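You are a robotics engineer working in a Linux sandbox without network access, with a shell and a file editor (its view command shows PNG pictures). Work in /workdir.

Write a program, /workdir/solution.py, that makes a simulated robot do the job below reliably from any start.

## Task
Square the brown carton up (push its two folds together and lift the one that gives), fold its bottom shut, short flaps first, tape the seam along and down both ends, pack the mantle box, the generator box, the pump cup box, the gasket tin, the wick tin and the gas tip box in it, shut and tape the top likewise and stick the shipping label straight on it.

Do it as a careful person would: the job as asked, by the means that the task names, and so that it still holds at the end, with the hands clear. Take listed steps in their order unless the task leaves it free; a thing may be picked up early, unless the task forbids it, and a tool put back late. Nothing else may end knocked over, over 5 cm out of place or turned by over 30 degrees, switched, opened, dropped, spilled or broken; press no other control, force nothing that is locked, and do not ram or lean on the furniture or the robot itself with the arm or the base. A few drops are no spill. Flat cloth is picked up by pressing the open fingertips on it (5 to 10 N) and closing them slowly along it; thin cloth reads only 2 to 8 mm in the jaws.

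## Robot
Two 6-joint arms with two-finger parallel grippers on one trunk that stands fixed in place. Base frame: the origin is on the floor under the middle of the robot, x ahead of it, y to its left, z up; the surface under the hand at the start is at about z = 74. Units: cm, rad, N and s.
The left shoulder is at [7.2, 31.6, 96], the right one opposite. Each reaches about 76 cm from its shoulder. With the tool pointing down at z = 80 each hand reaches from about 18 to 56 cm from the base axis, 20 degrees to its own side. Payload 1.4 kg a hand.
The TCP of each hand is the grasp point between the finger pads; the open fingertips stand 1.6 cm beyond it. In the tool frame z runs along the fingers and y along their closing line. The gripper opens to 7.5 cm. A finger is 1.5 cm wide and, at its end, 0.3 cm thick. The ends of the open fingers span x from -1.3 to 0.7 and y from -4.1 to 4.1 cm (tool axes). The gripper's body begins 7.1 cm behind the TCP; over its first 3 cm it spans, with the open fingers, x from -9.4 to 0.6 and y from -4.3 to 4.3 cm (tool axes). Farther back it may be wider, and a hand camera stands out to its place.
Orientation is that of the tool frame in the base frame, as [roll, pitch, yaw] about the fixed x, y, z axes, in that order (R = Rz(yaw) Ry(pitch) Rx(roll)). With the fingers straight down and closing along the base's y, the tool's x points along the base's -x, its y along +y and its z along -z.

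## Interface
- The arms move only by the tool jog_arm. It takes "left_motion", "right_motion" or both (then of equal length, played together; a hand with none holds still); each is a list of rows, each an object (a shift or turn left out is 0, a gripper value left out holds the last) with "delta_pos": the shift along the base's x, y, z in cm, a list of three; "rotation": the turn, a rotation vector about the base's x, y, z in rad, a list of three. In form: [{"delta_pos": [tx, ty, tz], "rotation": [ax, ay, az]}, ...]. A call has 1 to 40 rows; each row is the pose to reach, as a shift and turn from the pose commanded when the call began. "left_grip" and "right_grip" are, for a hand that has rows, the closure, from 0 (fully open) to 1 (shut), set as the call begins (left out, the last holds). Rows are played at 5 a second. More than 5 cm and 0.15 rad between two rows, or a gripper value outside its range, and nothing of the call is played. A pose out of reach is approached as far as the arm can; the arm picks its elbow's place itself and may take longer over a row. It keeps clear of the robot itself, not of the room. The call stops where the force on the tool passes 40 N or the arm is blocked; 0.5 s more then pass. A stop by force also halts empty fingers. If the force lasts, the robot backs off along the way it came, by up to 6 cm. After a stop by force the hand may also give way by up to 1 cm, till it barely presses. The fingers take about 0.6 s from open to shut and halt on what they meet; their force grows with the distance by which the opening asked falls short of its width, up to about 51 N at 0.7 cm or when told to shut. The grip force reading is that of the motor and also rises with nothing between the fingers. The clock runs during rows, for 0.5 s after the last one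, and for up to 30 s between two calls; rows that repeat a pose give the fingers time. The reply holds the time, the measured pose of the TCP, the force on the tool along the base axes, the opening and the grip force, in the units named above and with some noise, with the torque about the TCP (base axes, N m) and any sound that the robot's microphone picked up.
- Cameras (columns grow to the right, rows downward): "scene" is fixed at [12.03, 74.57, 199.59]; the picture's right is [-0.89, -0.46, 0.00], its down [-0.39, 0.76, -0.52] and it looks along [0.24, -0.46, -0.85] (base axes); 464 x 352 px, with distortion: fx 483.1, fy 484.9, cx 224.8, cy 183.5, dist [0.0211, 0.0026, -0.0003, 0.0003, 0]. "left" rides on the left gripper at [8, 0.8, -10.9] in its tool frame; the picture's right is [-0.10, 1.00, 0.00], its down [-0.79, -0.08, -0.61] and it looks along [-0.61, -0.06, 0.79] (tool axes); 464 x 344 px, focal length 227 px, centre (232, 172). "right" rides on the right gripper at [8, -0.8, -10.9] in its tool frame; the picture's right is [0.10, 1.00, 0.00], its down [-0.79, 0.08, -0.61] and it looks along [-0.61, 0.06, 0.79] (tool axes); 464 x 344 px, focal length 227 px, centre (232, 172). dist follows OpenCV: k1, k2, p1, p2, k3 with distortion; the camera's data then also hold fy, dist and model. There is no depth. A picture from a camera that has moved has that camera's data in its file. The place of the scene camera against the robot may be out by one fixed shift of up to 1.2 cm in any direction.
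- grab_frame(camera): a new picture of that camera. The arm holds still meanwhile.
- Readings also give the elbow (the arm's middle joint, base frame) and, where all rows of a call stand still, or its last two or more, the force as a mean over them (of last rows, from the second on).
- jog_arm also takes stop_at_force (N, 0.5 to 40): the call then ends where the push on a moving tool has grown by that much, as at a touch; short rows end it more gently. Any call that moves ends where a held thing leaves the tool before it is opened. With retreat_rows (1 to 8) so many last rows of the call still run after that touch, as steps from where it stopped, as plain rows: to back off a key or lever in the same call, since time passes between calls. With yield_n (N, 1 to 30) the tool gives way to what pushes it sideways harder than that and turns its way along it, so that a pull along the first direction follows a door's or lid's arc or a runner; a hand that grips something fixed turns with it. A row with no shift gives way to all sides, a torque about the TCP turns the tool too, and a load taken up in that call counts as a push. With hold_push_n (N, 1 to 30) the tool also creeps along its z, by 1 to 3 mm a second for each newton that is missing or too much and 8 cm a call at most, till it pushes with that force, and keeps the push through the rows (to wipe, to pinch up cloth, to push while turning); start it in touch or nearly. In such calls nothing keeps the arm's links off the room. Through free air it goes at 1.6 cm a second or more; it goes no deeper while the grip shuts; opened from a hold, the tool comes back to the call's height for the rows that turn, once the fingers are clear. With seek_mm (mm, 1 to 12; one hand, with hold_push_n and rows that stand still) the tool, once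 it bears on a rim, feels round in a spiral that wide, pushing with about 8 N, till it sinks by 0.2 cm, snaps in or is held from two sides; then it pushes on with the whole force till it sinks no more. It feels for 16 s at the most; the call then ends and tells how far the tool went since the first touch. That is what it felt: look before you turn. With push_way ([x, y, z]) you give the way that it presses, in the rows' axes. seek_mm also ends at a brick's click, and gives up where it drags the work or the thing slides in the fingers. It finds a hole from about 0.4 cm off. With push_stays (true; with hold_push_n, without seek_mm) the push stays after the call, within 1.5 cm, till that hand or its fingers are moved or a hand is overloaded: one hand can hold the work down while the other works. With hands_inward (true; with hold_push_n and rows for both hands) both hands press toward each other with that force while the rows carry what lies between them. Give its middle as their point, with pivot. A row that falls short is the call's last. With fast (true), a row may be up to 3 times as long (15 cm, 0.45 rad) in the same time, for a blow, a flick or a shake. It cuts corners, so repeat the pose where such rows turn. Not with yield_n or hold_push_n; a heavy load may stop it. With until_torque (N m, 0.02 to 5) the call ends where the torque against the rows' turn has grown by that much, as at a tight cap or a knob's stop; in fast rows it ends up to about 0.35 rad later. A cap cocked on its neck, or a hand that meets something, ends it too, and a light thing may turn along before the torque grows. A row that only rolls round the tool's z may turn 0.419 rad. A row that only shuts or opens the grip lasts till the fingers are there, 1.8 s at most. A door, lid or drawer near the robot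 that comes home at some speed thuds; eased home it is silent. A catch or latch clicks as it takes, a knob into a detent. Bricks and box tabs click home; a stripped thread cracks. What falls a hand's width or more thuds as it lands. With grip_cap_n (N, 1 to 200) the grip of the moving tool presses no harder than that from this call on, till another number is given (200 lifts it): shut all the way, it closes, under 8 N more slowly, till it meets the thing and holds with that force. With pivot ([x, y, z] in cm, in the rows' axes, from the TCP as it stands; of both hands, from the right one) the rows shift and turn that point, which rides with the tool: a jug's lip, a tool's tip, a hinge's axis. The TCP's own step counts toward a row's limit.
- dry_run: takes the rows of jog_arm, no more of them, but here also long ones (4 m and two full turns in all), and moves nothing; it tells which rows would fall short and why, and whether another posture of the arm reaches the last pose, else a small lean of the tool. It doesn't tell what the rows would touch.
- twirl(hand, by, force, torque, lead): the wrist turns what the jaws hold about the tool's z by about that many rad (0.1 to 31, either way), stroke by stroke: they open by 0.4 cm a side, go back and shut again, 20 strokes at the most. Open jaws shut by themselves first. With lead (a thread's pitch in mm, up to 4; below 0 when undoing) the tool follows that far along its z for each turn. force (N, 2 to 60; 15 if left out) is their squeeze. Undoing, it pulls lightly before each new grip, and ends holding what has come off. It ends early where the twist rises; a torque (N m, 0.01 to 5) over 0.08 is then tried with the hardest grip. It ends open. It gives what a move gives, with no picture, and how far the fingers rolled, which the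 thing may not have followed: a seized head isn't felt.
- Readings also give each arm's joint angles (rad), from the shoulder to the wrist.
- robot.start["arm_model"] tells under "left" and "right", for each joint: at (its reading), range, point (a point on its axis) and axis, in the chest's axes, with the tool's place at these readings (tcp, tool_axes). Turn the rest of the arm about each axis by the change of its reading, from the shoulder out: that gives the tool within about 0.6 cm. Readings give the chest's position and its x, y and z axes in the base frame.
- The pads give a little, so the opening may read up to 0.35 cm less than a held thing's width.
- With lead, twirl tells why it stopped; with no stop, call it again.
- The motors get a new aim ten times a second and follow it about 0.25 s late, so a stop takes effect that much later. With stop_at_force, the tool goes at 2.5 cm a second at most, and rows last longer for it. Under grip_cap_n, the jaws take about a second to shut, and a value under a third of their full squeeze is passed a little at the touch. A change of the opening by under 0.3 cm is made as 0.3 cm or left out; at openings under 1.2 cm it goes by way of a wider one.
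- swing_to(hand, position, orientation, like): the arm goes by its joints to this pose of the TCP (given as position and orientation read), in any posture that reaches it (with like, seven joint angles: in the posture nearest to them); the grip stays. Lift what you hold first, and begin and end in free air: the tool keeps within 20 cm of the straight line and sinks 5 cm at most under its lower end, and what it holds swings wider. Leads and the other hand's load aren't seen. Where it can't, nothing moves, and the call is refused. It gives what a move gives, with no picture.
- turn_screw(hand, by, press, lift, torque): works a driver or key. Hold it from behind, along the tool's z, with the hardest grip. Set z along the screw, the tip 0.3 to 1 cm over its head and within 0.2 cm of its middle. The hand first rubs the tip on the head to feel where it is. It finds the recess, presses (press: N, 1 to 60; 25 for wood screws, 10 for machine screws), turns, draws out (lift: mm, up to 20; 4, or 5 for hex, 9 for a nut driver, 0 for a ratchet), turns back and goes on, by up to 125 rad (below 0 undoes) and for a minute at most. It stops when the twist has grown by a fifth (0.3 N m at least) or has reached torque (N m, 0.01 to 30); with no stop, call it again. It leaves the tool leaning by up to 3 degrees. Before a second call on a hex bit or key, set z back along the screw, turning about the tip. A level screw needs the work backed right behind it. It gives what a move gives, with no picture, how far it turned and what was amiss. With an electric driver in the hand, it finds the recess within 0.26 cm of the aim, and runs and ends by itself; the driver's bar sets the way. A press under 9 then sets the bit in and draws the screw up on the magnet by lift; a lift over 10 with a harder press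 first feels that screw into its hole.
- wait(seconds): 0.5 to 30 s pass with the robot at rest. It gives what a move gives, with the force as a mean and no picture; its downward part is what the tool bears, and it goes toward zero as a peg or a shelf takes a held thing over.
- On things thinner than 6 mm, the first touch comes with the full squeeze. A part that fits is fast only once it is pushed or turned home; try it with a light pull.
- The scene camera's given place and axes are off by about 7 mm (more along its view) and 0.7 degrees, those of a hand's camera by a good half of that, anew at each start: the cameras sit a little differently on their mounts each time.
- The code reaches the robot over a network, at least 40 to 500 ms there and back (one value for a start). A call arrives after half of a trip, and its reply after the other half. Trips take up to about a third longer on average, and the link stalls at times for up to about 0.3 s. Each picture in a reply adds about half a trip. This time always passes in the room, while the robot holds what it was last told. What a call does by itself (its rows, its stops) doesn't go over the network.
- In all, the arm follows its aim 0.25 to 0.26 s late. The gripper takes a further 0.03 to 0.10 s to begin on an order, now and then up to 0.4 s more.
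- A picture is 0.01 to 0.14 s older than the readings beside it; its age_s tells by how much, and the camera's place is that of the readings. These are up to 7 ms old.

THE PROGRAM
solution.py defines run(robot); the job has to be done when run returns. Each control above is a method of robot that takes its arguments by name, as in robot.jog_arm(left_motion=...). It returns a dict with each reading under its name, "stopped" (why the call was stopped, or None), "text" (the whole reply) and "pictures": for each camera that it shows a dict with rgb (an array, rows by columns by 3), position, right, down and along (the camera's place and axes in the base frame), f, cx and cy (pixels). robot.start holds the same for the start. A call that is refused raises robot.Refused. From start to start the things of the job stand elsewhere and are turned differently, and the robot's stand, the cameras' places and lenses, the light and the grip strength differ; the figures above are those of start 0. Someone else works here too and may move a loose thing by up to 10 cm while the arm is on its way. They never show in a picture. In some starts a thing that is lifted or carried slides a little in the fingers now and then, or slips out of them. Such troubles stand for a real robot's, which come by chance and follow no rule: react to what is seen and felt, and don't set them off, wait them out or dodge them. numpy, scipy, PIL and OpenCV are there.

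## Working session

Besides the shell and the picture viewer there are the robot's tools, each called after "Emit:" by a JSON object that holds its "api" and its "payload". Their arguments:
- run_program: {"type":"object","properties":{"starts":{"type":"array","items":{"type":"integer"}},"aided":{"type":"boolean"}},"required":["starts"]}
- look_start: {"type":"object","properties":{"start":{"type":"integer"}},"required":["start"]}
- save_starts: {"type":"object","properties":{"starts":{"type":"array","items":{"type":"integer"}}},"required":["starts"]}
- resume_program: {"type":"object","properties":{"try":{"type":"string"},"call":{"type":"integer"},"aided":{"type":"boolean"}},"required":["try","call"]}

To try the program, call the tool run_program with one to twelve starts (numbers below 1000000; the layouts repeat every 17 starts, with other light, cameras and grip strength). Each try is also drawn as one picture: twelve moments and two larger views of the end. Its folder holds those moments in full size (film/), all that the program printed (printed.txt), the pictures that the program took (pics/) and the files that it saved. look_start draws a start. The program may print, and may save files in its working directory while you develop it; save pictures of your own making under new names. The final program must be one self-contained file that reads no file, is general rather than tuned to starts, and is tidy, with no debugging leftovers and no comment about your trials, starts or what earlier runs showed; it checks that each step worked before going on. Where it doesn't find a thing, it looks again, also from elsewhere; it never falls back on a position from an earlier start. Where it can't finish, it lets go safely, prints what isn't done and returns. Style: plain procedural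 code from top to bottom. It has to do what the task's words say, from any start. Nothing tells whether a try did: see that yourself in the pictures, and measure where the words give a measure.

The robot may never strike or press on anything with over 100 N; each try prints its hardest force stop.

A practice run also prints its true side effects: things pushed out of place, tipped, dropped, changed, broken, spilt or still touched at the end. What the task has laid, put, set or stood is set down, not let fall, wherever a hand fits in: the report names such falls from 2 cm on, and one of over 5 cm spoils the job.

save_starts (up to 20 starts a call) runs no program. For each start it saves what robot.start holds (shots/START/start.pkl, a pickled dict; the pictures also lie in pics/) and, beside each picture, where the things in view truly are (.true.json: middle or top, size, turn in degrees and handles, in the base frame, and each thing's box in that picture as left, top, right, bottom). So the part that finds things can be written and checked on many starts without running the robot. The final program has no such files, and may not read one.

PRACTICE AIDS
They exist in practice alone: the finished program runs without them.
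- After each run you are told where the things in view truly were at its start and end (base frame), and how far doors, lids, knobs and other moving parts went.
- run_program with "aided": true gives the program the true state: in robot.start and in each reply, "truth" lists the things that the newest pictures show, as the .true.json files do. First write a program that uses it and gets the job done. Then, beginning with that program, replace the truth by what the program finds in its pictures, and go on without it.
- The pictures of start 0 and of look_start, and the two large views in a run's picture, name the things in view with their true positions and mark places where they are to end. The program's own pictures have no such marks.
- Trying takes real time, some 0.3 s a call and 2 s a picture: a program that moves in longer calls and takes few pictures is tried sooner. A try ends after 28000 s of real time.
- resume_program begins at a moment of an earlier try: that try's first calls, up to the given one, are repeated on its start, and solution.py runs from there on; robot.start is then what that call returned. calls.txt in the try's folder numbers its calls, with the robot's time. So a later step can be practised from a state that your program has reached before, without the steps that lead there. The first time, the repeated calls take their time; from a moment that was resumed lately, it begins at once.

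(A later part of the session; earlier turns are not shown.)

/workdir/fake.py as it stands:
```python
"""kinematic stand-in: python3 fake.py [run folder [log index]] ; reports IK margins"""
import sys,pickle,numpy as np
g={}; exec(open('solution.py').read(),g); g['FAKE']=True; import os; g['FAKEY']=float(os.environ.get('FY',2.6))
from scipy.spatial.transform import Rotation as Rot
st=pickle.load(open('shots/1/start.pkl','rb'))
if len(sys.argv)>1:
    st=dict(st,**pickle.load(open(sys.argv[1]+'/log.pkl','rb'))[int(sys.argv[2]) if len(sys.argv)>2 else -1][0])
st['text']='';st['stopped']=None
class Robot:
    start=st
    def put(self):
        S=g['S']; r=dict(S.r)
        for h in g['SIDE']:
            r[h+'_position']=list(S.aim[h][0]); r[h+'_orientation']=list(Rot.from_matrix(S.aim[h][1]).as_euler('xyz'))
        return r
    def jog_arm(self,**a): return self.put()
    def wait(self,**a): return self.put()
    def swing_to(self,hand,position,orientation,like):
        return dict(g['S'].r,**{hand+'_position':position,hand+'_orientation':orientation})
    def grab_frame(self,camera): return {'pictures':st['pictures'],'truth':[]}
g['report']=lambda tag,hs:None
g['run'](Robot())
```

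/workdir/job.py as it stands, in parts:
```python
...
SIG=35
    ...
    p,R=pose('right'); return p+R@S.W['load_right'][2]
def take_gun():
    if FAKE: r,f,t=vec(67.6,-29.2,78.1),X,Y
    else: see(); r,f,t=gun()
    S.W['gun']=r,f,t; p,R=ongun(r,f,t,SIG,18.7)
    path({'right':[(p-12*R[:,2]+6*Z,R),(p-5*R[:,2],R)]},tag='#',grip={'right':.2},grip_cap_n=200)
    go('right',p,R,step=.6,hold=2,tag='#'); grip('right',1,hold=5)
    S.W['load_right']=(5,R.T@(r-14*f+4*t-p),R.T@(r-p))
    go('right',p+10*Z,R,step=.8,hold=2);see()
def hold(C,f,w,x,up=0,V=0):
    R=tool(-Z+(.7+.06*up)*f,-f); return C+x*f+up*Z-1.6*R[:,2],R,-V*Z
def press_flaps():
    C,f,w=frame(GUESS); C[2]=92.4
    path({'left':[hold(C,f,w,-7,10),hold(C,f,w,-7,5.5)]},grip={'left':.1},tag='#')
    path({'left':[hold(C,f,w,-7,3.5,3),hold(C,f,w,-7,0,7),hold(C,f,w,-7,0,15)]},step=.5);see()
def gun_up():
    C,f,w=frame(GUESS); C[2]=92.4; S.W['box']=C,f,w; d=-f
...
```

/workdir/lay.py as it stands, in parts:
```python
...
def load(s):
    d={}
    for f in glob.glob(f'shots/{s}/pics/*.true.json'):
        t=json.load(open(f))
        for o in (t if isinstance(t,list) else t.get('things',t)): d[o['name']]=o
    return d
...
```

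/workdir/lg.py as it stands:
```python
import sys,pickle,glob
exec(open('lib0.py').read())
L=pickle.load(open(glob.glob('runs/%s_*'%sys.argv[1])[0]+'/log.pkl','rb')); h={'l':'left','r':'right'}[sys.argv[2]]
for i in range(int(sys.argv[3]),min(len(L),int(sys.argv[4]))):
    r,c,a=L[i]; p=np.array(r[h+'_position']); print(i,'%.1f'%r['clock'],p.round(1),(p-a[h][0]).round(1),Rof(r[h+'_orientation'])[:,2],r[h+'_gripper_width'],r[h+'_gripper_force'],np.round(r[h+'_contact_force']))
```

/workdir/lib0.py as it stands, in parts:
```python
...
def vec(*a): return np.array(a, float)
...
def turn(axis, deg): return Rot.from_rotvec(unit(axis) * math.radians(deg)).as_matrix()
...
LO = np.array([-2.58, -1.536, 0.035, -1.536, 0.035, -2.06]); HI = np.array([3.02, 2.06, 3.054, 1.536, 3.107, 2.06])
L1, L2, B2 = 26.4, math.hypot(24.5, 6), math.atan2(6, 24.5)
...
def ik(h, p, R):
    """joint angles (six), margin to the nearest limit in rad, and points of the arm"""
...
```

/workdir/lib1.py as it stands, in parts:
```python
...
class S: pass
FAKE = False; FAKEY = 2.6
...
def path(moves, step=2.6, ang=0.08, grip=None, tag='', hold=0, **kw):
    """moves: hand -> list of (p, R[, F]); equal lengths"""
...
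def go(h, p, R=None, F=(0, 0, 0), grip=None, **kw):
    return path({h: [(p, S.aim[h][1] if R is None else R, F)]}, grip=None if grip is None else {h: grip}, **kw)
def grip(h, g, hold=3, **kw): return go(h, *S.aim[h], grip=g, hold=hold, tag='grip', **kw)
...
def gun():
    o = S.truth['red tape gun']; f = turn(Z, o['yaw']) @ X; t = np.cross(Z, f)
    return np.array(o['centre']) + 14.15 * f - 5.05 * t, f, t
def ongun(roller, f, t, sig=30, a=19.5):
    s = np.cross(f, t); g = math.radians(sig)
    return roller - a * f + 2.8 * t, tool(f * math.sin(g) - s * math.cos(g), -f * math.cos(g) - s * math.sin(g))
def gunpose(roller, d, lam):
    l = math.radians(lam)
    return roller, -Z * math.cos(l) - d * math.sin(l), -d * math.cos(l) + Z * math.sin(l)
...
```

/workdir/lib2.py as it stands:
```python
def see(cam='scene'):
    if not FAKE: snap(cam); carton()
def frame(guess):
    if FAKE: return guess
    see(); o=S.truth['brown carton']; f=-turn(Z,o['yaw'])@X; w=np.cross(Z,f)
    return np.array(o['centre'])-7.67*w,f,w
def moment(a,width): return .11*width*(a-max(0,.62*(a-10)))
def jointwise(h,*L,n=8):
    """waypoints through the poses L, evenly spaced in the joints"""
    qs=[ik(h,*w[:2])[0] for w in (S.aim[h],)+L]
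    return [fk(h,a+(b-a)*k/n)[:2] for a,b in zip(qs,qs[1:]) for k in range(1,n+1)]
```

```bash
cd /workdir; head -40 runs/072_start1/printed.txt | cut -c1-170; ls runs/072_start1/film runs/072_start1/pics | head -70; ls runs | grep 044; tail -20 runs/044*/printed.txt | cut -c1-200
```

```text
-- crimps 60
   T 61 bbf=-6 rbf=44 lbf=68 lw=87 | carton [44.7 0.8 86.6] y-170 t90
4.4 [-0 -0 -3] [0.4 0.3 0.1]   T 67 rbf=113 bbf=-6 lbf=67 | carton [44.7 0.8 86.6] y-170 t90
4.4 [-0 -0 -4] [0.3 0.3 0.1]   T 69 rbf=136 bbf=-6 lbf=67 | carton [44.7 0.8 86.6] y-170 t90
2.0 [-0 0 -1] [0.0 0.2 -0.0]   T 71 rbf=161 bbf=-6 lbf=67 | carton [45.0 1.1 86.6] y-169 t90
   T 74 bbf=-6 rbf=106 lbf=67 lw=87 | carton [44.3 0.8 86.6] y-169 t90
   T 75 bbf=-6 rbf=106 lbf=67 lw=87 | carton [44.3 0.8 86.6] y-169 t90
4.4 [1 0 -4] [-0.1 0.0 0.4]   T 81 lbf=124 lw=87 bbf=-6 rbf=88 | carton [44.6 0.7 86.6] y-169 t90
4.4 [0 -0 -3] [0.0 0.0 -0.0]   T 83 lbf=148 lw=88 bbf=-6 rbf=88 | carton [44.4 0.6 86.6] y-168 t90
84 # r p[56.2 -8.2 89.0] e[0.1 0.1 0.3] a[0 -0 0] F[-0 0 0] w1.88 stopped in row 4 (right hand): the held thing left the tool; the commanded pose is now the measured one 
2.0 [0 0 0] [0.0 0.0 0.0]   T 85 lbf=172 lw=88 bbf=-6 rbf=88 | carton [43.4 0.5 86.6] y-168 t90
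   T 88 bbf=-6 lbf=95 lw=87 rbf=88 | carton [46.5 0.8 86.6] y-168 t90
-- front_flap 89
   T 90 bbf=-6 rbf=88 lbf=95 | carton [46.5 0.8 86.6] y-168 t90
15 [0 -6 -2] [-0.6 -0.6 -1.4]   T 94 fbf=18 bbf=-6 rbf=88 lbf=95 lw=87 | carton [46.7 0.8 87.0] y-169 t91
30 [1 -5 -2] [-0.6 -0.8 -1.5]   T 96 fbf=34 bbf=-6 rbf=88 lbf=95 lw=87 | carton [46.6 0.8 87.0] y-169 t91
60 [1 -3 -4] [-0.8 0.4 -1.3]   T 98 fbf=52 bbf=-6 rbf=88 lbf=95 lw=87 | carton [46.8 0.6 86.6] y-169 t90
102 [2 -1 -7] [-0.8 0.6 -0.1]   T 100 fbf=90 bbf=-6 rbf=90 lbf=95 lw=87 | carton [46.9 0.6 86.6] y-169 t90
-- back_flap 102
   T 103 bbf=-6 fbf=48 rbf=89 lbf=95 | carton [48.1 0.1 86.6] y-172 t90
15 [-0 8 -4] [-0.9 0.5 -1.0]   T 107 bbf=19 fbf=48 rbf=89 lbf=95 lw=87 | carton [48.1 0.2 86.6] y-172 t90
30 [0 8 -4] [-0.8 0.4 -1.0]   T 109 bbf=33 fbf=48 rbf=89 lbf=95 lw=87 | carton [48.1 0.2 86.6] y-172 t90
60 [1 4 -6] [-0.7 -0.6 -0.8]   T 111 bbf=54 fbf=48 rbf=89 lbf=95 lw=87 | carton [48.1 0.2 86.6] y-172 t90
102 [3 2 -9] [-0.5 -0.8 0.4]   T 113 bbf=90 fbf=48 rbf=90 lbf=95 lw=88 | carton [48.1 0.2 86.6] y-172 t90
   T 116 fbf=48 bbf=48 rbf=88 lbf=95 lw=89 | carton [48.2 1.2 86.6] y-170 t90
-- slide 116
   T 117 fbf=48 bbf=48 rbf=88 lbf=95 lw=89 | carton [48.2 1.2 86.6] y-170 t90
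   T 118 fbf=48 bbf=48 rbf=88 lbf=95 lw=89 | carton [48.2 1.2 86.6] y-170 t90
   T 123 fbf=48 bbf=48 rbf=88 lbf=94 | carton [46.0 0.1 86.6] y-178 t90
-- take_gun 123
   T 124 fbf=48 bbf=48 rbf=88 lbf=94 | carton [46.0 0.1 86.6] y-178 t90
127 grip r p[48.9 -26.8 77.9] e[-0.1 -0.1 -0.2] a[0 0 1] F[-3 1 2] w2.18  
128  r p[51.6 -26.6 90.9] e[2.6 0.2 2.8] a[1 -8 1] F[1 0 0] w0.00 stopped in row 14 (right hand): the held thing left the tool; the commanded pose is now the measured one
   T 129 bbf=48 fbf=48 lbf=94 lw=89 | carton [46.0 0.1 86.6] y-178 t90 | gun [50.9 -27.9 78.1] y3 t0
-- press_flaps 129
   T 130 bbf=48 fbf=48 lbf=94 lw=89 | carton [46.0 0.1 86.6] y-178 t90 | gun [50.9 -27.9 78.1] y3 t0
132  l p[38.6 -8.3 93.3] e[0.2 -0.5 -0.4] a[-0 0 1] F[-1 2 15] w6.72  
   T 133 rbf=90 bbf=83 fbf=90 | carton [46.0 0.0 86.6] y-178 t90 | gun [50.9 -27.9 78.1] y3 t0
-- gun_up 133
   T 134 rbf=90 bbf=83 fbf=90 | carton [46.0 0.0 86.6] y-178 t90 | gun [50.9 -27.9 78.1] y3 t0
runs/072_start1/film:
00_139s.png
01_154s.png
02_165s.png
03_180s.png
04_190s.png
05_203s.png
06_217s.png
07_230s.png
08_239s.png
09_256s.png
10_271s.png
11_282s.png

runs/072_start1/pics:
087_scene.json
087_scene.png
094_scene.json
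094_scene.png
096_scene.json
096_scene.png
098_scene.json
098_scene.png
101_scene.json
101_scene.png
102_scene.json
102_scene.png
109_scene.json
109_scene.png
111_scene.json
111_scene.png
113_scene.json
113_scene.png
116_scene.json
116_scene.png
118_scene.json
118_scene.png
123_scene.json
123_scene.png
125_scene.json
125_scene.png
127_scene.json
127_scene.png
129_scene.json
129_scene.png
132_scene.json
132_scene.png
136_scene.json
136_scene.png
138_scene.json
138_scene.png
140_scene.json
140_scene.png
142_scene.json
142_scene.png
145_scene.json
145_scene.png
146_scene.json
146_scene.png
147_scene.json
147_scene.png
153_scene.json
153_scene.png
154_scene.json
154_scene.png
160_scene.json
160_scene.png
161_scene.json
161_scene.png
164_scene.json
044_start1
{'name': 'red tape gun', 'centre': [53.5, -24.4, 78.1], 'size': [30.7, 12.5, 5.8], 'yaw': 1.0, 'tilt': 0, 'foot_top_z': [75.2, 81.0], 'handles': [[44.2, -26.3, 78.1]]}
2 a r p[42.2 -26.9 91.4] e[-0.0 -0.0 -0.1] a[-0 0 0] F[2 0 3] w7.50  
4 b r p[56.1 -26.6 87.1] e[-0.1 0.0 -0.0] a[-0 0 0] F[-10 -0 -0] w7.50  
7  r p[48.1 -26.7 78.0] e[-0.1 0.0 -0.1] a[-0 0 0] F[-5 -0 3] w7.50  
10 grip r p[48.1 -26.8 78.1] e[-0.1 -0.0 -0.0] a[0 0 0] F[4 0 -0] w2.18  
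{'name': 'red tape gun', 'centre': [53.5, -24.9, 78.2], 'size': [30.7, 12.5, 5.8], 'yaw': 1.0, 'tilt': 1, 'foot_top_z': [75.1, 81.2], 'handles': [[44.2, -26.8, 78.1]]}
12  r p[46.0 -27.0 84.1] e[-2.2 -0.3 -2.0] a[-0 5 0] F[0 1 -7] w2.18  
{'name': 'red tape gun', 'centre': [51.3, -25.1, 83.5], 'size': [30.7, 12.5, 5.8], 'yaw': 1.0, 'tilt': 5, 'foot_top_z': [79.2, 87.9], 'handles': [[42.1, -27.0, 84.4]]}
{'name': 'red tape gun', 'centre': [51.4, -25.1, 83.5], 'size': [30.7, 12.5, 5.8], 'yaw': 1.0, 'tilt': 5, 'foot_top_z': [79.2, 87.9], 'handles': [[42.1, -27.0, 84.4]]}
[-0.06, 0.25, 0.01]
```

View /workdir/runs/072_start1/film.png

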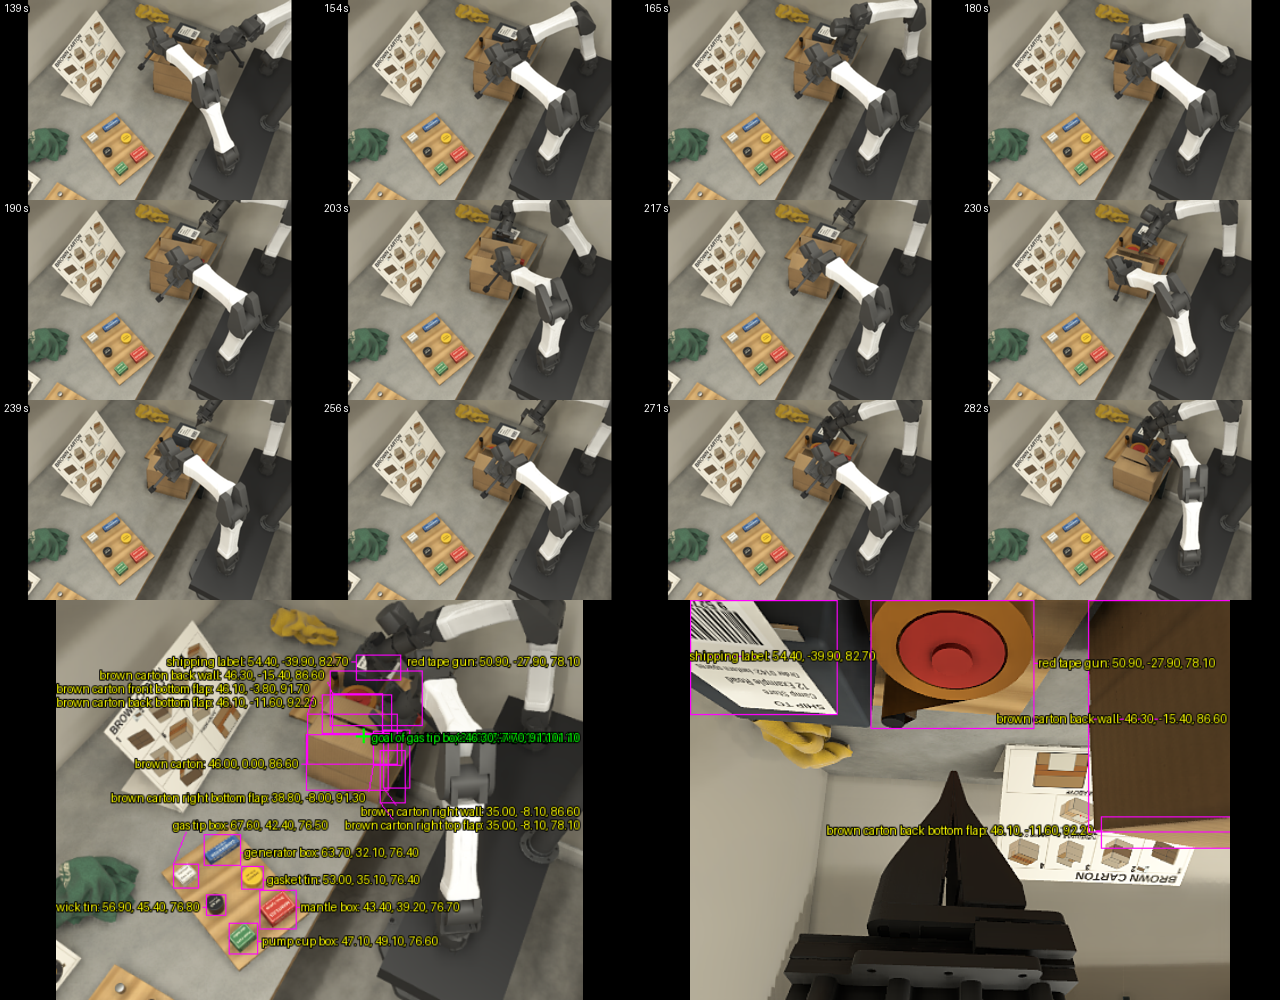

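```bash
cd /workdir && python3 lg.py 072 r 108 125 | tail -12; python3 - <<'E'
import pickle
L=pickle.load(open('runs/072_start1/log.pkl','rb'))
print(len(L))
for i,(r,c,a) in enumerate(L):
    if 'left the tool' in (r['stopped'] or ''): print(i, r['text'])
E
python3 lg.py 072 r 40 52; python3 lg.py 044 r 0 12; tail -12 runs/072_start1/calls.txt | cut -c1-150
```

```text
45
15 clock: 181.7
left_position: [42.92, 12.84, 103.05]
left_orientation: [2.725, 0.405, 1.405]
left_contact_force: [0.1, -0.2, -0.1]
left_mean force: [1.63, -1.33, 0.65]
left_wrist_torque: [0.01, 0.03, -0.01]
left_gripper_width: 0.0
left_gripper_force: 42.9
left_joint angles: [0.433, 0.112, 0.0, 1.581, 0.925, 1.326, -1.152]
left_elbow: [10.48, 27.9, 122.19]
right_position: [56.21, -8.24, 88.95]
right_orientation: [-2.864, 0.003, -1.384]
right_contact_force: [-0.4, 0.5, 0.4]
right_mean force: [-8.75, -3.98, 1.38]
right_wrist_torque: [-0.07, 0.14, -0.04]
right_gripper_width: 1.88
right_gripper_force: 6.6
right_joint angles: [0.511, 1.018, 0.0, 0.703, 1.155, 1.655, -1.257]
right_elbow: [27.3, -17.99, 109.91]
right joints allow a turn about the tool's z of: [0.349, -0.698]
chest position: [0.01, 0.0, 95.99]
chest axes: [[1.0, 0.0, 0.0], [0.0, 1.0, 0.0], [0.0, 0.0, 1.0]]
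stopped in row 4 (right hand): the held thing left the tool; the commanded pose is now the measured one
42 clock: 270.5
left_position: [41.14, 11.18, 102.9]
left_orientation: [2.726, 0.412, 1.405]
left_contact_force: [1.0, -0.3, 0.5]
left_wrist_torque: [0.01, -0.04, -0.01]
left_gripper_width: 7.48
left_gripper_force: 0.1
left_joint angles: [0.497, 0.073, 0.0, 1.632, 0.897, 1.354, -1.091]
left_elbow: [9.51, 28.1, 122.31]
right_position: [51.56, -26.56, 90.87]
right_orientation: [3.13, 0.742, -3.117]
right_contact_force: [0.7, 0.3, 0.0]
right_wrist_torque: [-0.01, 0.0, 0.0]
right_gripper_width: 0.0
right_gripper_force: 37.9
right_joint angles: [0.08, 0.286, 0.0, 1.925, 0.19, 1.597, 0.042]
right_elbow: [15.39, -29.2, 121.3]
right joints allow a turn about the tool's z of: [2.094, -2.094]
chest position: [0.01, 0.0, 95.99]
chest axes: [[1.0, 0.0, 0.0], [0.0, 1.0, 0.0], [0.0, 0.0, 1.0]]
stopped in row 14 (right hand): the held thing left the tool; the commanded pose is now the measured one
40 264.5 [ 48.8 -26.8  77.9] [-0.2 -0.1 -0.2] [ 0.57  0.01 -0.82] 6.01 0.0 [-4.  0.  2.]
41 266.7 [ 48.9 -26.8  77.9] [-0.1 -0.1 -0.2] [ 0.57  0.02 -0.82] 2.18 55.4 [-3.  1.  2.]
42 270.5 [ 51.6 -26.6  90.9] [2.6 0.2 2.8] [ 0.68  0.03 -0.74] 0.0 37.9 [1. 0. 0.]
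43 276.5 [ 51.6 -26.6  90.9] [0. 0. 0.] [ 0.68  0.03 -0.74] 0.0 37.7 [-0. -0.  0.]
44 280.5 [ 51.6 -26.6  90.9] [ 0. -0.  0.] [ 0.68  0.03 -0.74] 0.0 36.9 [ 1.  0. -1.]
0 3.4 [ 42.2 -26.8  91.4] [-0.  -0.  -0.1] [ 0.49  0.01 -0.87] 7.5 0.1 [2. 0. 3.]
1 5.6 [ 56.1 -26.6  87.1] [-0.1  0.  -0. ] [ 0.5   0.01 -0.87] 7.5 0.1 [-10.  -0.  -0.]
2 7.7 [ 45.6 -26.8  82.3] [-0.1  0.  -0.1] [ 0.5   0.01 -0.87] 7.5 0.1 [ 6. -1. -1.]
3 10.7 [ 48.1 -26.7  78. ] [-0.1  0.  -0.1] [ 0.5   0.01 -0.87] 7.5 0.1 [-5. -0.  3.]
4 11.6 [ 48.4 -26.8  78.1] [ 0.2 -0.  -0. ] [ 0.5   0.01 -0.87] 7.5 0.1 [-1.  1. -0.]
5 12.5 [ 48.3 -26.8  78.1] [ 0.1 -0.1  0. ] [ 0.5   0.01 -0.87] 7.5 0.2 [ 4.  1. -2.]
6 14.8 [ 48.1 -26.8  78.1] [-0.1 -0.  -0. ] [ 0.5   0.01 -0.87] 2.18 54.7 [ 4.  0. -0.]
7 18.5 [ 46.  -27.   84.1] [-2.2 -0.3 -2. ] [ 0.42  0.   -0.91] 2.18 55.1 [ 0.  1. -7.]
123 255.4 s grab_frame
124 255.7 s grab_frame
125 261.6 s jog_arm
126 264.5 s jog_arm
127 266.7 s jog_arm
128 270.5 s jog_arm
129 270.7 s grab_frame
130 271.1 s grab_frame
131 276.5 s jog_arm
132 280.5 s jog_arm
133 280.7 s grab_frame
134 281.1 s grab_frame
```

```bash
cd /workdir && python3 - <<'E'
s=open('job.py').read()
a=s.index("def take_gun():"); b=s.index("def hold(")
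s=s[:a]+'''def take_gun():
    for k in range(3):
        if FAKE: r,f,t=vec(67.6,-29.2,78.1),X,Y
        else: see(); r,f,t=gun()
        S.W.setdefault('gun',(r,f,t)); p,R=ongun(r,f,t,SIG,18.7)
        path({'right':[(p-12*R[:,2]+6*Z,R),(p-5*R[:,2],R)]},tag='#',grip={'right':.2},grip_cap_n=200)
        go('right',p,R,step=.6,hold=2,tag='#'); grip('right',1,hold=5)
        S.W['load_right']=(5,R.T@(r-14*f+4*t-p),R.T@(r-p))
        for z in (2,5,8,11):
            ok=go('right',p+z*Z,R,step=.8,hold=2);see()
            if not ok: break
        if ok: return
        S.W['load_right']=(0,0*X,0*X); S.W['carry_right']=0
    raise RuntimeError('no gun')
'''+s[b:]
open('job.py','w').write(s)
E
python3 mk.py runs/072_start1 slide press_flaps
```

```text
-- take_gun 123
-- press_flaps 130
resume call 123
```

Emit:
{"api": "resume_program", "payload": {"try": "runs/072_start1", "call": 123, "aided": true}}

```text
start 1: the program ran to its end; ended at 299 s after 24 calls; force stops 0; side effects: or gun is still touched; or carton back bottom is still touched; or carton front bottom is still touched; picture: runs/073_start1/film.png
truly, at the start (base frame, cm): brown carton middle [51.4, 10.1, 74.2], turned -88.0 degrees; mantle box middle [43.4, 39.2, 76.7], turned 67.0 degrees; brown carton inside top [46.9, 9.9, 81.8], turned -88.0 degrees; generator box middle [63.7, 32.1, 76.4], turned 68.0 degrees; pump cup box middle [47.1, 49.1, 76.6], turned 72.0 degrees; gasket tin middle [53.0, 35.1, 76.4], turned 67.0 degrees; wick tin middle [56.9, 45.4, 76.8], turned 72.0 degrees; gas tip box middle [67.6, 42.4, 76.5], turned 72.0 degrees; shipping label middle [54.4, -39.9, 82.7], turned -89.0 degrees; brown carton back bottom flap middle [43.0, -5.2, 75.1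], turned to 0.0 degrees (shut 90.0, open 0.0); brown carton front bottom flap middle [42.5, 9.8, 74.2], turned to 0.0 degrees (shut 90.0, open 0.0); brown carton left bottom flap middle [42.8, 13.3, 74.8], turned to 0.0 degrees (shut 90.0, open 0.0); brown carton back wall middle [51.9, -4.9, 75.1], turned to 178.0 degrees (shut 90.0, open 0.0); brown carton left wall middle [51.3, 13.6, 74.8], turned to 2.0 degrees (shut 90.0, open 0.0); brown carton back top flap middle [60.7, -4.7, 75.1], turned to 0.0 degrees (shut 90.0, open 0.0); red tape gun middle [53.5, -24.4, 78.1], turned 1.0 degrees
truly, at the end (base frame, cm): brown carton middle [46.0, 0.0, 86.6], turned -178.0 degrees; mantle box middle [43.4, 39.2, 76.7], turned 67.0 degrees; brown carton inside top [46.3, -7.7, 91.1], turned -178.0 degrees; generator box middle [63.7, 32.1, 76.4], turned 68.0 degrees; pump cup box middle [47.1, 49.1, 76.6], turned 72.0 degrees; gasket tin middle [53.0, 35.1, 76.4], turned 67.0 degrees; wick tin middle [56.9, 45.4, 76.8], turned 72.0 degrees; gas tip box middle [67.6, 42.4, 76.5], turned 72.0 degrees; shipping label middle [54.4, -39.9, 82.7], turned -89.0 degrees; brown carton right bottom flap middle [38.8, -8.0, 91.3], turned to 90.0 degrees (shut 90.0, open 0.0); red tape gun middle [54.1, -25.9, 89.2], turned 3.0 degrees; brown carton right wall middle [35.0, -8.1, 86.6], turned to 88.9 degrees (shut 90.0, open 0.0); brown carton back bottom flap middle [46.1, -11.6, 92.2], turned to 82.6 degrees (shut 90.0, open 0.0); brown carton front bottom flap middle [46.1, -3.8, 91.7], turned to 90.3 degrees (shut 90.0, open 0.0); brown carton back wall middle [46.3, -15.4, 86.6], turned to 91.1 degrees (shut 90.0, open 0.0); brown carton right top flap middle [35.0, -8.1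, 78.1], turned to 0.8 degrees (shut 90.0, open 0.0)
truly, parts that move: brown carton back bottom flap turns from 90 (shut) to 0 (open) degrees: 0 at the start, -6.3 to 90.3 on the way, 82.6 at the end; brown carton front bottom flap turns from 90 (shut) to 0 (open) degrees: 0 at the start, 0 to 90.3 on the way, 90.3 at the end; brown carton left bottom flap turns from 90 (shut) to 0 (open) degrees: 0 at the start, 0 to 172 on the way, 94.5 at the end; brown carton back wall turns from 90 (shut) to 0 (open) degrees: 178 at the start, 91.1 to 178 on the way, 91.1 at the end; brown carton left wall turns from 90 (shut) to 0 (open) degrees: 2 at the start, 2 to 88.9 on the way, 88.9 at the end; brown carton back top flap turns from 90 (shut) to 0 (open) degrees: 0 at the start, 0 to 0 on the way, 0 at the end; brown carton right bottom flap turns from 90 (shut) to 0 (open) degrees: 44.4 at the start, 44.4 to 160.7 on the way, 90 at the end; brown carton right wall turns from 90 (shut) to 0 (open) degrees: 87.2 at the start, 87.2 to 88.9 on the way, 88.9 at the end
-- take_gun 123
   T 124 fbf=48 bbf=48 rbf=88 lbf=94 | carton [46.0 0.1 86.6] y-178 t90
127 grip r p[49.0 -26.8 77.9] e[-0.0 -0.0 -0.2] a[-0 0 1] F[-2 0 1] w2.18  
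128  r p[48.3 -26.9 79.3] e[-0.7 -0.1 -0.8] a[-0 2 1] F[1 1 -8] w2.18  
   T 129 fbf=48 bbf=48 rbf=88 | carton [46.0 0.1 86.6] y-178 t90 | gun [52.8 -24.9 79.1] y2 t2
130  r p[51.6 -26.6 85.6] e[2.6 0.1 2.5] a[0 -7 0] F[0 0 -0] w0.00 stopped in row 5 (right hand): the held thing left the tool; the commanded pose is now the measured one 
   T 131 fbf=48 bbf=48 lbf=94 lw=89 | carton [46.0 0.1 86.6] y-178 t90 | gun [53.8 -25.2 78.1] y3 t0
   T 132 fbf=48 bbf=48 lbf=94 lw=89 | carton [46.0 0.1 86.6] y-178 t90 | gun [53.8 -25.2 78.1] y3 t0
135 grip r p[49.3 -27.8 78.1] e[-0.1 -0.1 -0.0] a[-0 0 0] F[-2 1 1] w2.18  
136  r p[48.7 -27.9 79.5] e[-0.7 -0.2 -0.6] a[-0 2 0] F[-0 -0 -7] w2.18  
   T 137 fbf=48 bbf=48 rbf=88 | carton [46.0 0.1 86.6] y-178 t90 | gun [53.2 -25.9 79.2] y3 t2
138  r p[49.5 -27.9 83.2] e[0.1 -0.2 0.1] a[-0 -0 0] F[-1 2 -8] w2.18  
   T 139 fbf=48 bbf=48 rbf=88 lw=89 | carton [46.0 0.1 86.6] y-178 t90 | gun [54.0 -25.9 83.1] y3 t1
140  r p[49.6 -27.9 86.2] e[0.2 -0.2 0.1] a[-0 -1 0] F[0 1 -6] w2.18  
   T 141 fbf=48 bbf=48 lbf=94 lw=89 | carton [46.0 0.1 86.6] y-178 t90 | gun [54.1 -25.9 86.1] y3 t1
142  r p[49.5 -27.9 89.2] e[0.1 -0.2 0.1] a[-0 -0 0] F[1 0 -8] w2.18  
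   T 143 bbf=48 fbf=48 lbf=94 lw=89 | carton [46.0 0.1 86.6] y-178 t90 | gun [54.0 -25.9 89.1] y3 t1
-- press_flaps 143
   T 144 bbf=48 fbf=48 lbf=94 lw=89 | carton [46.0 0.1 86.6] y-178 t90 | gun [54.0 -25.9 89.1] y3 t1
146  l p[38.7 -8.3 93.3] e[0.3 -0.5 -0.4] a[-1 0 1] F[0 -0 15] w6.72  
   T 147 rbf=90 bbf=83 fbf=90 | carton [46.0 0.0 86.6] y-178 t90 | gun [54.1 -25.9 89.2] y3 t1
```

```bash
cd /workdir; python3 mk.py runs/073_start1 press_flaps
```

```text
-- gun_up 147
CLOSE [68 -29 93] [68 -29 96] [67 -29 99] [66 -29 103] [66 -30 106] [66 -29 102] [66 -27 98] [65 -25 94] [62 -22 92] [59 -19 91] [59 -18 91] [59 -17 90] [59 -15 90] [59 -14 89] [59 -13 88] [59 -12 88] [59 -11 88] [58 -9 88] [58 -8 88] [58 -7 87]
-- tape 149
CLOSE 1.7 pair 50 call 152 row 11/14 [35.3 -5.2 87.1] [45.3 -7.2 110.7]
CLOSE 1.6 pair 50 call 153 row 0/4 [35.3 -5.2 87.1] [45.5 -7.1 110.6]
CLOSE 0.6 pair 50 call 155 row 1/33 [35.3 -6.0 89.1] [45.4 -7.1 110.9]
resume call 147
```

Emit:
{"api": "resume_program", "payload": {"try": "runs/073_start1", "call": 147, "aided": true}}

```text
start 1: the program crashed; ended at 309 s after 4 calls; force stops 0; side effects: or gun is still touched; or carton back bottom is still touched; or carton front bottom is still touched; picture: runs/074_start1/film.png
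truly, at the start (base frame, cm): brown carton middle [51.4, 10.1, 74.2], turned -88.0 degrees; mantle box middle [43.4, 39.2, 76.7], turned 67.0 degrees; brown carton inside top [46.9, 9.9, 81.8], turned -88.0 degrees; generator box middle [63.7, 32.1, 76.4], turned 68.0 degrees; pump cup box middle [47.1, 49.1, 76.6], turned 72.0 degrees; gasket tin middle [53.0, 35.1, 76.4], turned 67.0 degrees; wick tin middle [56.9, 45.4, 76.8], turned 72.0 degrees; gas tip box middle [67.6, 42.4, 76.5], turned 72.0 degrees; shipping label middle [54.4, -39.9, 82.7], turned -89.0 degrees; brown carton back bottom flap middle [43.0, -5.2, 75.1], turned to 0.0 degrees (shut 90.0, open 0.0); brown carton front bottom flap middle [42.5, 9.8, 74.2], turned to 0.0 degrees (shut 90.0, open 0.0); brown carton left bottom flap middle [42.8, 13.3, 74.8], turned to 0.0 degrees (shut 90.0, open 0.0); brown carton back wall middle [51.9, -4.9, 75.1], turned to 178.0 degrees (shut 90.0, open 0.0); brown carton left wall middle [51.3, 13.6, 74.8], turned to 2.0 degrees (shut 90.0, open 0.0); brown carton back top flap middle [60.7, -4.7, 75.1], turned to 0.0 degrees (shut 90.0, open 0.0); red tape gun middle [53.5, -24.4, 78.1], turned 1.0 degrees
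truly, at the end (base frame, cm): brown carton middle [46.0, 0.0, 86.6], turned -178.0 degrees; mantle box middle [43.4, 39.2, 76.7], turned 67.0 degrees; brown carton inside top [46.3, -7.7, 91.1], turned -178.0 degrees; generator box middle [63.7, 32.1, 76.4], turned 68.0 degrees; pump cup box middle [47.1, 49.1, 76.6], turned 72.0 degrees; gasket tin middle [53.0, 35.1, 76.4], turned 67.0 degrees; wick tin middle [56.9, 45.4, 76.8], turned 72.0 degrees; gas tip box middle [67.6, 42.4, 76.5], turned 72.0 degrees; shipping label middle [54.4, -39.9, 82.7], turned -89.0 degrees; brown carton right bottom flap middle [38.8, -8.0, 91.3], turned to 90.0 degrees (shut 90.0, open 0.0); brown carton right wall middle [35.0, -8.1, 86.6], turned to 88.9 degrees (shut 90.0, open 0.0); red tape gun middle [60.8, -12.8, 104.8], turned 4.0 degrees; brown carton back bottom flap middle [46.1, -11.6, 92.1], turned to 83.4 degrees (shut 90.0, open 0.0); brown carton front bottom flap middle [46.2, -3.8, 91.7], turned to 90.3 degrees (shut 90.0, open 0.0); brown carton back wall middle [46.3, -15.4, 86.6], turned to 91.1 degrees (shut 90.0, open 0.0); brown carton right top flap middle [35.0, -8.1, 78.1], turned to 0.8 degrees (shut 90.0, open 0.0)
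truly, parts that move: brown carton back bottom flap turns from 90 (shut) to 0 (open) degrees: 0 at the start, 0 to 83.4 on the way, 83.4 at the end; brown carton front bottom flap turns from 90 (shut) to 0 (open) degrees: 0 at the start, 0 to 90.3 on the way, 90.3 at the end; brown carton left bottom flap turns from 90 (shut) to 0 (open) degrees: 0 at the start, 0 to 94.5 on the way, 94.5 at the end; brown carton back wall turns from 90 (shut) to 0 (open) degrees: 178 at the start, 91.1 to 178 on the way, 91.1 at the end; brown carton left wall turns from 90 (shut) to 0 (open) degrees: 2 at the start, 2 to 2 on the way, 2 at the end; brown carton back top flap turns from 90 (shut) to 0 (open) degrees: 0 at the start, 0 to 0 on the way, 0 at the end; brown carton right wall turns from 90 (shut) to 0 (open) degrees: 88.9 at the start, 88.9 to 88.9 on the way, 88.9 at the end; brown carton front top flap turns from 90 (shut) to 0 (open) degrees: 0.7 at the start, 0.7 to 0.7 on the way, 0.7 at the end
-- gun_up 147
   T 148 rbf=90 bbf=83 fbf=90 | carton [46.0 0.0 86.6] y-178 t90 | gun [54.7 -25.7 89.1] y3 t1
149  r p[56.3 -15.8 109.6] e[0.3 0.2 1.7] a[0 0 -1] F[-15 2 -10] w2.18  
150  r p[57.3 -13.6 108.7] e[-0.4 -6.2 2.7] a[0 -6 -1] F[-7 -0 -6] w2.18  right hand out of reach, approached as far as the arm can: row 2 (row 2: the arm can't take that pose from this posture; short by 0.6 cm and 0.017 rad)
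   T 151 rbf=90 bbf=83 fbf=90 | carton [46.0 0.0 86.6] y-178 t90 | gun [60.8 -12.8 104.8] y4 t91
[15.2 -5.8 -2.1]
-- tape 151
Traceback (most recent call last):
  File "solution.py", line 440, in run
    print('--',f.__name__,S.n); f()
                                ~^^
  File "solution.py", line 411, in tape
    st('wall',(12.55,-5.2,11,0,0),(12.55,-5.2,11,-3,0))
    ~~^^^^^^^^^^^^^^^^^^^^^^^^^^^^^^^^^^^^^^^^^^^^^^^^^
  File "solution.py", line 409, in st
    path({'right':[gunat(C+x*f+z*Z,d,l,H*f-V*Z) for x,z,l,H,V in L]},step=.5,ang=.05,tag='#',hold=2)
    ~~~~^^^^^^^^^^^^^^^^^^^^^^^^^^^^^^^^^^^^^^^^^^^^^^^^^^^^^^^^^^^^^^^^^^^^^^^^^^^^^^^^^^^^^^^^^^^^
  File "solution.py", line 133, in path
    if m < -.03 and not FAKE: raise RuntimeError('IK %s %s %s %s' % (h, tag, fm(p), fm(q, 2)))
                              ^^^^^^^^^^^^^^^^^^^^^^^^^^^^^^^^^^^^^^^^^^^^^^^^^^^^^^^^^^^^^^^^
RuntimeError: IK right # [57.6 -10.9 107.6] [0.06 1.09 0.24 1.48 0.62 1.62]
```

```bash
cd /workdir; cat > an11.py <<'E'
exec(open('lib0.py').read()); exec(open('lib1.py').read())
def marg(p,R):
    q,m,J=ik('right',p,R); D=np.linalg.norm(J[2]-J[0])
    return min((q-LO).min(),(HI-q).min(),(L1+L2-D)/12,(q[4]-.25)), q
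sh=vec(6,-30,0)
for name,z,lam in (('start',87.2,11),('rim',92.4,22),('top',93.6,40),('end',87,42),('cut',87,18),('start top',80,11),('cut top',80,18)):
  print(name)
  for sig in (15,25,35,45,55):
    row=[]
    for r in range(28,66,4):
        best=max((marg(*ongun(*gunpose(sh+vec(r,0,z),turn(Z,az)@X,lam),sig,18.7))[0],az) for az in range(100,260,3))
        row.append('%d:%.2f@%d'%(r,*best))
    print(' ',sig,' '.join(row))
E
python3 an11.py
```

```text
start
  15 28:0.06@136 32:0.05@142 36:0.06@145 40:0.06@148 44:0.05@151 48:0.04@154 52:0.06@154 56:0.04@157 60:0.01@157 64:-0.12@154
  25 28:0.21@139 32:0.22@142 36:0.21@148 40:0.21@148 44:0.22@151 48:0.21@154 52:0.21@154 56:0.16@154 60:0.02@151 64:-0.09@148
  35 28:0.37@142 32:0.37@148 36:0.37@151 40:0.37@154 44:0.37@157 48:0.38@157 52:0.33@157 56:0.17@154 60:0.02@148 64:-0.11@145
  45 28:0.41@145 32:0.44@151 36:0.45@154 40:0.42@157 44:0.41@157 48:0.36@157 52:0.25@154 56:0.14@151 60:-0.00@145 64:-0.15@139
  55 28:0.33@148 32:0.38@151 36:0.38@154 40:0.36@157 44:0.34@157 48:0.28@157 52:0.20@154 56:0.06@148 60:-0.10@142 64:-0.24@133
rim
  15 28:0.09@136 32:0.08@142 36:0.09@145 40:0.09@148 44:0.08@151 48:0.06@154 52:0.08@154 56:0.06@157 60:0.08@157 64:-0.03@157
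  25 28:0.23@139 32:0.22@142 36:0.22@148 40:0.22@151 44:0.23@151 48:0.24@154 52:0.22@157 56:0.24@157 60:0.15@157 64:0.02@151
  35 28:0.38@142 32:0.38@148 36:0.38@151 40:0.38@154 44:0.37@157 48:0.38@157 52:0.38@160 56:0.30@157 60:0.17@154 64:0.02@148
  45 28:0.37@145 32:0.42@151 36:0.44@154 40:0.46@157 44:0.45@160 48:0.44@160 52:0.40@160 56:0.25@157 60:0.13@151 64:-0.01@145
  55 28:0.29@148 32:0.36@151 36:0.38@157 40:0.39@157 44:0.40@160 48:0.39@160 52:0.34@160 56:0.21@154 60:0.07@148 64:-0.11@139
top
  15 28:0.09@139 32:0.14@142 36:0.14@145 40:0.14@148 44:0.12@151 48:0.12@151 52:0.13@154 56:0.13@154 60:0.11@157 64:0.13@157
  25 28:0.26@139 32:0.26@145 36:0.27@148 40:0.26@151 44:0.25@151 48:0.28@154 52:0.25@157 56:0.27@157 60:0.27@157 64:0.26@160
  35 28:0.35@145 32:0.40@148 36:0.40@151 40:0.40@154 44:0.39@157 48:0.38@157 52:0.39@160 56:0.39@160 60:0.38@163 64:0.39@163
  45 28:0.47@148 32:0.50@154 36:0.51@157 40:0.50@160 44:0.49@163 48:0.52@163 52:0.49@166 56:0.51@166 60:0.50@166 64:0.40@163
  55 28:0.42@151 32:0.53@157 36:0.59@163 40:0.61@166 44:0.60@169 48:0.62@169 52:0.61@172 56:0.63@172 60:0.53@169 64:0.38@163
end
  15 28:0.09@139 32:0.14@142 36:0.15@145 40:0.14@148 44:0.13@151 48:0.13@151 52:0.13@154 56:0.14@154 60:0.12@157 64:0.14@157
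  25 28:0.21@142 32:0.26@145 36:0.27@148 40:0.27@151 44:0.25@151 48:0.28@154 52:0.25@157 56:0.28@157 60:0.27@157 64:0.26@160
  35 28:0.34@145 32:0.35@148 36:0.40@151 40:0.41@154 44:0.39@157 48:0.38@157 52:0.39@160 56:0.39@160 60:0.38@163 64:0.40@163
  45 28:0.44@151 32:0.46@154 36:0.50@157 40:0.50@160 44:0.49@163 48:0.52@163 52:0.49@166 56:0.51@166 60:0.50@166 64:0.50@169
  55 28:0.49@157 32:0.55@160 36:0.61@163 40:0.61@166 44:0.59@169 48:0.62@169 52:0.60@172 56:0.62@172 60:0.60@172 64:0.58@172
cut
  15 28:0.08@136 32:0.06@142 36:0.08@145 40:0.08@148 44:0.07@151 48:0.05@154 52:0.07@154 56:0.06@157 60:0.07@157 64:-0.01@157
  25 28:0.22@139 32:0.22@142 36:0.22@148 40:0.22@151 44:0.23@151 48:0.23@154 52:0.22@157 56:0.23@157 60:0.18@157 64:0.01@154
  35 28:0.38@142 32:0.37@148 36:0.38@151 40:0.38@154 44:0.37@157 48:0.38@157 52:0.37@160 56:0.30@157 60:0.18@154 64:0.02@151
  45 28:0.47@148 32:0.51@154 36:0.53@157 40:0.52@160 44:0.48@160 48:0.46@163 52:0.40@163 56:0.29@157 60:0.13@151 64:-0.01@145
  55 28:0.40@151 32:0.44@154 36:0.46@160 40:0.47@160 44:0.45@163 48:0.42@163 52:0.37@160 56:0.23@157 60:0.08@151 64:-0.06@142
start top
  15 28:0.10@160 32:0.08@163 36:0.07@166 40:0.06@148 44:0.05@151 48:0.04@154 52:0.06@154 56:0.04@157 60:0.05@157 64:-0.08@154
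  25 28:0.24@163 32:0.22@166 36:0.21@169 40:0.21@148 44:0.22@151 48:0.21@154 52:0.21@154 56:0.21@157 60:0.12@154 64:-0.01@151
  35 28:0.37@142 32:0.37@148 36:0.37@151 40:0.37@154 44:0.37@157 48:0.38@157 52:0.37@160 56:0.30@157 60:0.12@154 64:0.00@148
  45 28:0.53@151 32:0.53@154 36:0.53@157 40:0.53@160 44:0.53@163 48:0.50@163 52:0.40@160 56:0.23@157 60:0.12@151 64:-0.02@145
  55 28:0.54@154 32:0.55@160 36:0.54@163 40:0.54@163 44:0.50@163 48:0.46@163 52:0.37@160 56:0.22@154 60:0.07@148 64:-0.11@142
cut top
  15 28:0.10@163 32:0.09@166 36:0.08@145 40:0.08@148 44:0.07@151 48:0.05@154 52:0.07@154 56:0.06@157 60:0.07@157 64:0.07@157
  25 28:0.24@166 32:0.22@142 36:0.22@148 40:0.22@151 44:0.23@151 48:0.23@154 52:0.22@157 56:0.23@157 60:0.23@157 64:0.10@154
  35 28:0.38@142 32:0.37@148 36:0.38@151 40:0.38@154 44:0.37@157 48:0.38@157 52:0.37@160 56:0.38@160 60:0.27@157 64:0.13@154
  45 28:0.52@151 32:0.52@154 36:0.53@157 40:0.52@160 44:0.52@163 48:0.52@163 52:0.52@166 56:0.40@163 60:0.27@157 64:0.11@151
  55 28:0.61@157 32:0.64@163 36:0.65@166 40:0.62@169 44:0.61@169 48:0.58@169 52:0.51@169 56:0.38@163 60:0.23@157 64:0.06@151
```

View /workdir/v/lay.png

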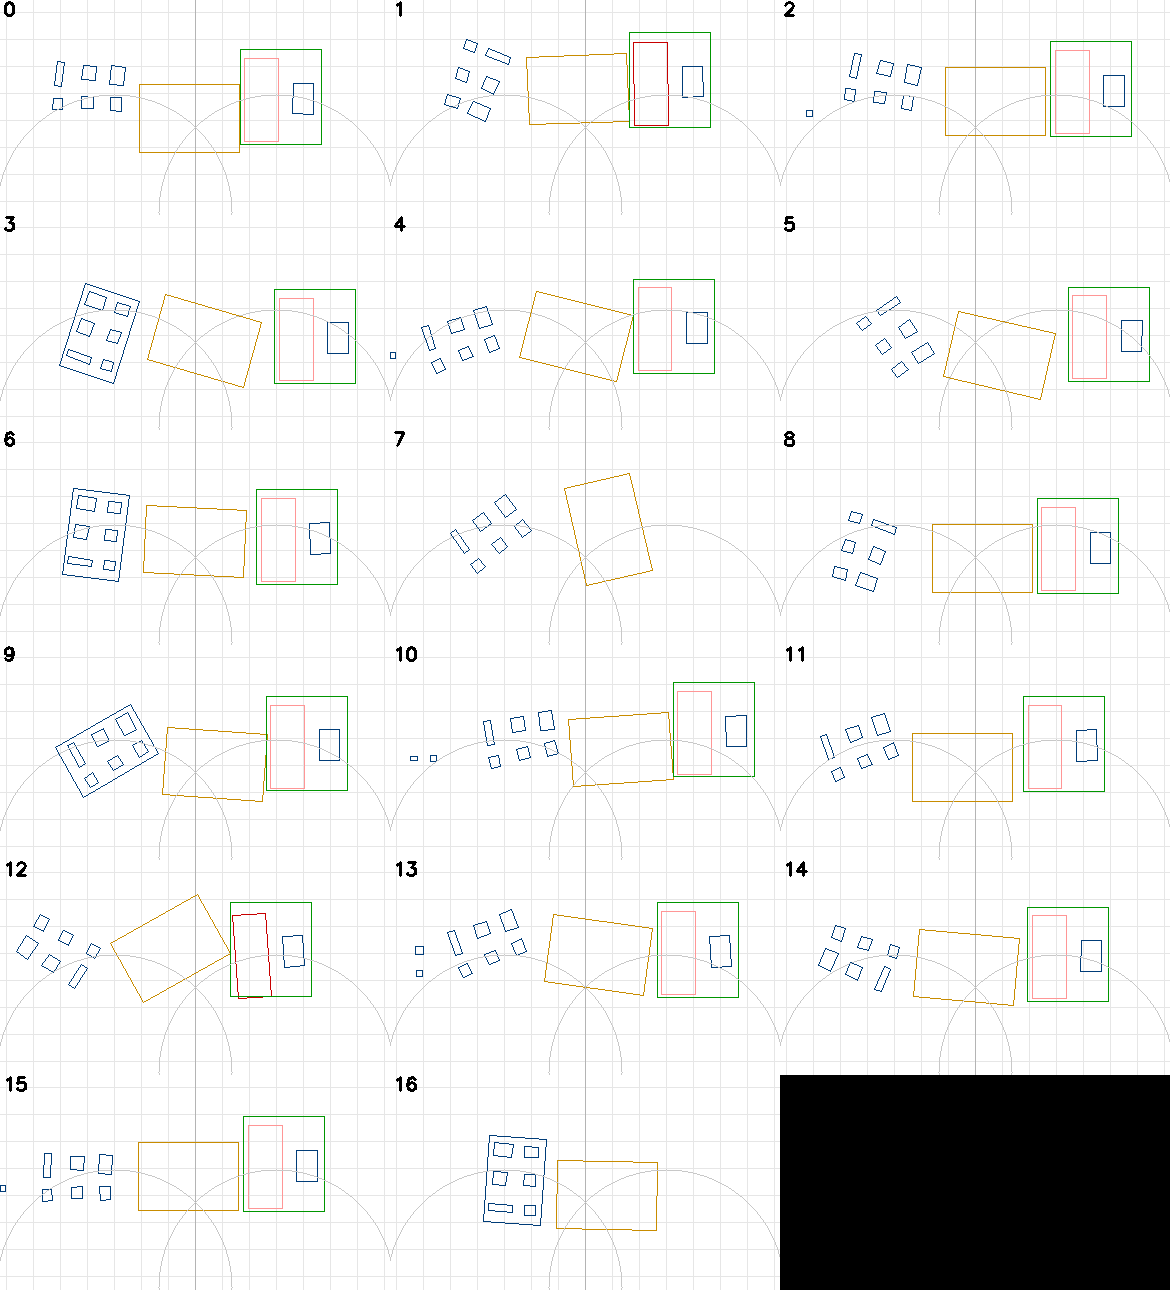

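```bash
cd /workdir && cat warp.py; cat lay.py | head -40; ls v
```

```text
import sys,json,cv2,numpy as np
exec(open('lib0.py').read())
def cam(f):
    j=json.load(open(f[:-4]+'.json'))
    c={k:(np.array(v) if isinstance(v,list) else v) for k,v in j.items()}
    c['rgb']=cv2.imread(f); return c
def top(c,z,x0,x1,y0,y1,k=16):
    xs,ys=np.meshgrid(np.arange(x0,x1,1/k),np.arange(y1,y0,-1/k))
    uv=project(c,np.stack([xs,ys,np.full_like(xs,z)],-1)).astype('float32')
    im=cv2.remap(c['rgb'],uv[...,0],uv[...,1],cv2.INTER_CUBIC)
    for x in range(x0,x1,2): cv2.line(im,((x-x0)*k,0),((x-x0)*k,6),(0,255,0)); cv2.putText(im,str(x),((x-x0)*k,18),0,.35,(0,255,0))
    for y in range(y1,y0,-2): cv2.line(im,(0,(y1-y)*k),(6,(y1-y)*k),(0,255,0)); cv2.putText(im,str(y),(8,(y1-y)*k+4),0,.35,(0,255,0))
    return im
import json,glob,numpy as np,cv2,math
def load(s):
    d={}
    for f in glob.glob(f'shots/{s}/pics/*.true.json'):
        t=json.load(open(f))
        for o in (t if isinstance(t,list) else t.get('things',t)): d[o['name']]=o
    return d
if __name__=='__main__':
  tiles=[]
  for s in range(17):
    d=load(s); im=np.full((215,390,3),255,np.uint8); k=2.7
    P=lambda p:(int(195-p[1]*k),int(215-(p[0]-5)*k))
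    def rect(c,sz,yaw,col):
        a=math.radians(yaw);u=np.array([math.cos(a),math.sin(a)]);n=np.array([-u[1],u[0]])
        cv2.polylines(im,[np.array([P(np.array(c[:2])+i*u*sz[0]/2+j*n*sz[1]/2) for i,j in [(-1,-1),(1,-1),(1,1),(-1,1)]])],True,col,1)
    for x in range(10,90,10): cv2.line(im,P((x,-72)),P((x,72)),(230,230,230))
    for y in range(-70,80,10): cv2.line(im,P((5,y)),P((85,y)),(230,230,230) if y else (180,180,180))
    for n,o in d.items():
        if 'size' in o and 'centre' in o and 'carton' not in n: rect(o['centre'],o['size'],o['yaw'],(0,0,200) if 'gun' in n else (120,60,0))
    o=d.get('brown carton inside')
    if o:
        a=math.radians(o['yaw']);u=np.array([math.cos(a),math.sin(a)]);n=np.array([-u[1],u[0]]);c=np.array(o['top'][:2])+4.45*n
        rect(c+7.5*u,(37,25),o['yaw'],(0,140,200))
    if 'shipping label' in d:
        l=np.array(d['shipping label']['centre'][:2]); rect(l+[.6,8.4],(30,35),-90,(0,150,0))
        if 'red tape gun' not in d: rect(l+[-.5,15.5],(30.7,12.5),0,(150,150,255))
    for y in (30,-30): cv2.circle(im,P((6,y)),int(44*k),(200,200,200))
    cv2.putText(im,str(s),(3,15),0,.6,(0,0,0),2); tiles.append(im)
    print(s,sorted(set(n for n in d if 'carton' not in n))) if s==0 else 0
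  tiles.append(tiles[0]*0)
  cv2.imwrite('v/lay.png',np.vstack([np.hstack(tiles[i:i+3]) for i in range(0,18,3)]))
all1.png
all2.png
lay.png
m.png
s0_left.png
s0_right.png
s0_scene.png
```

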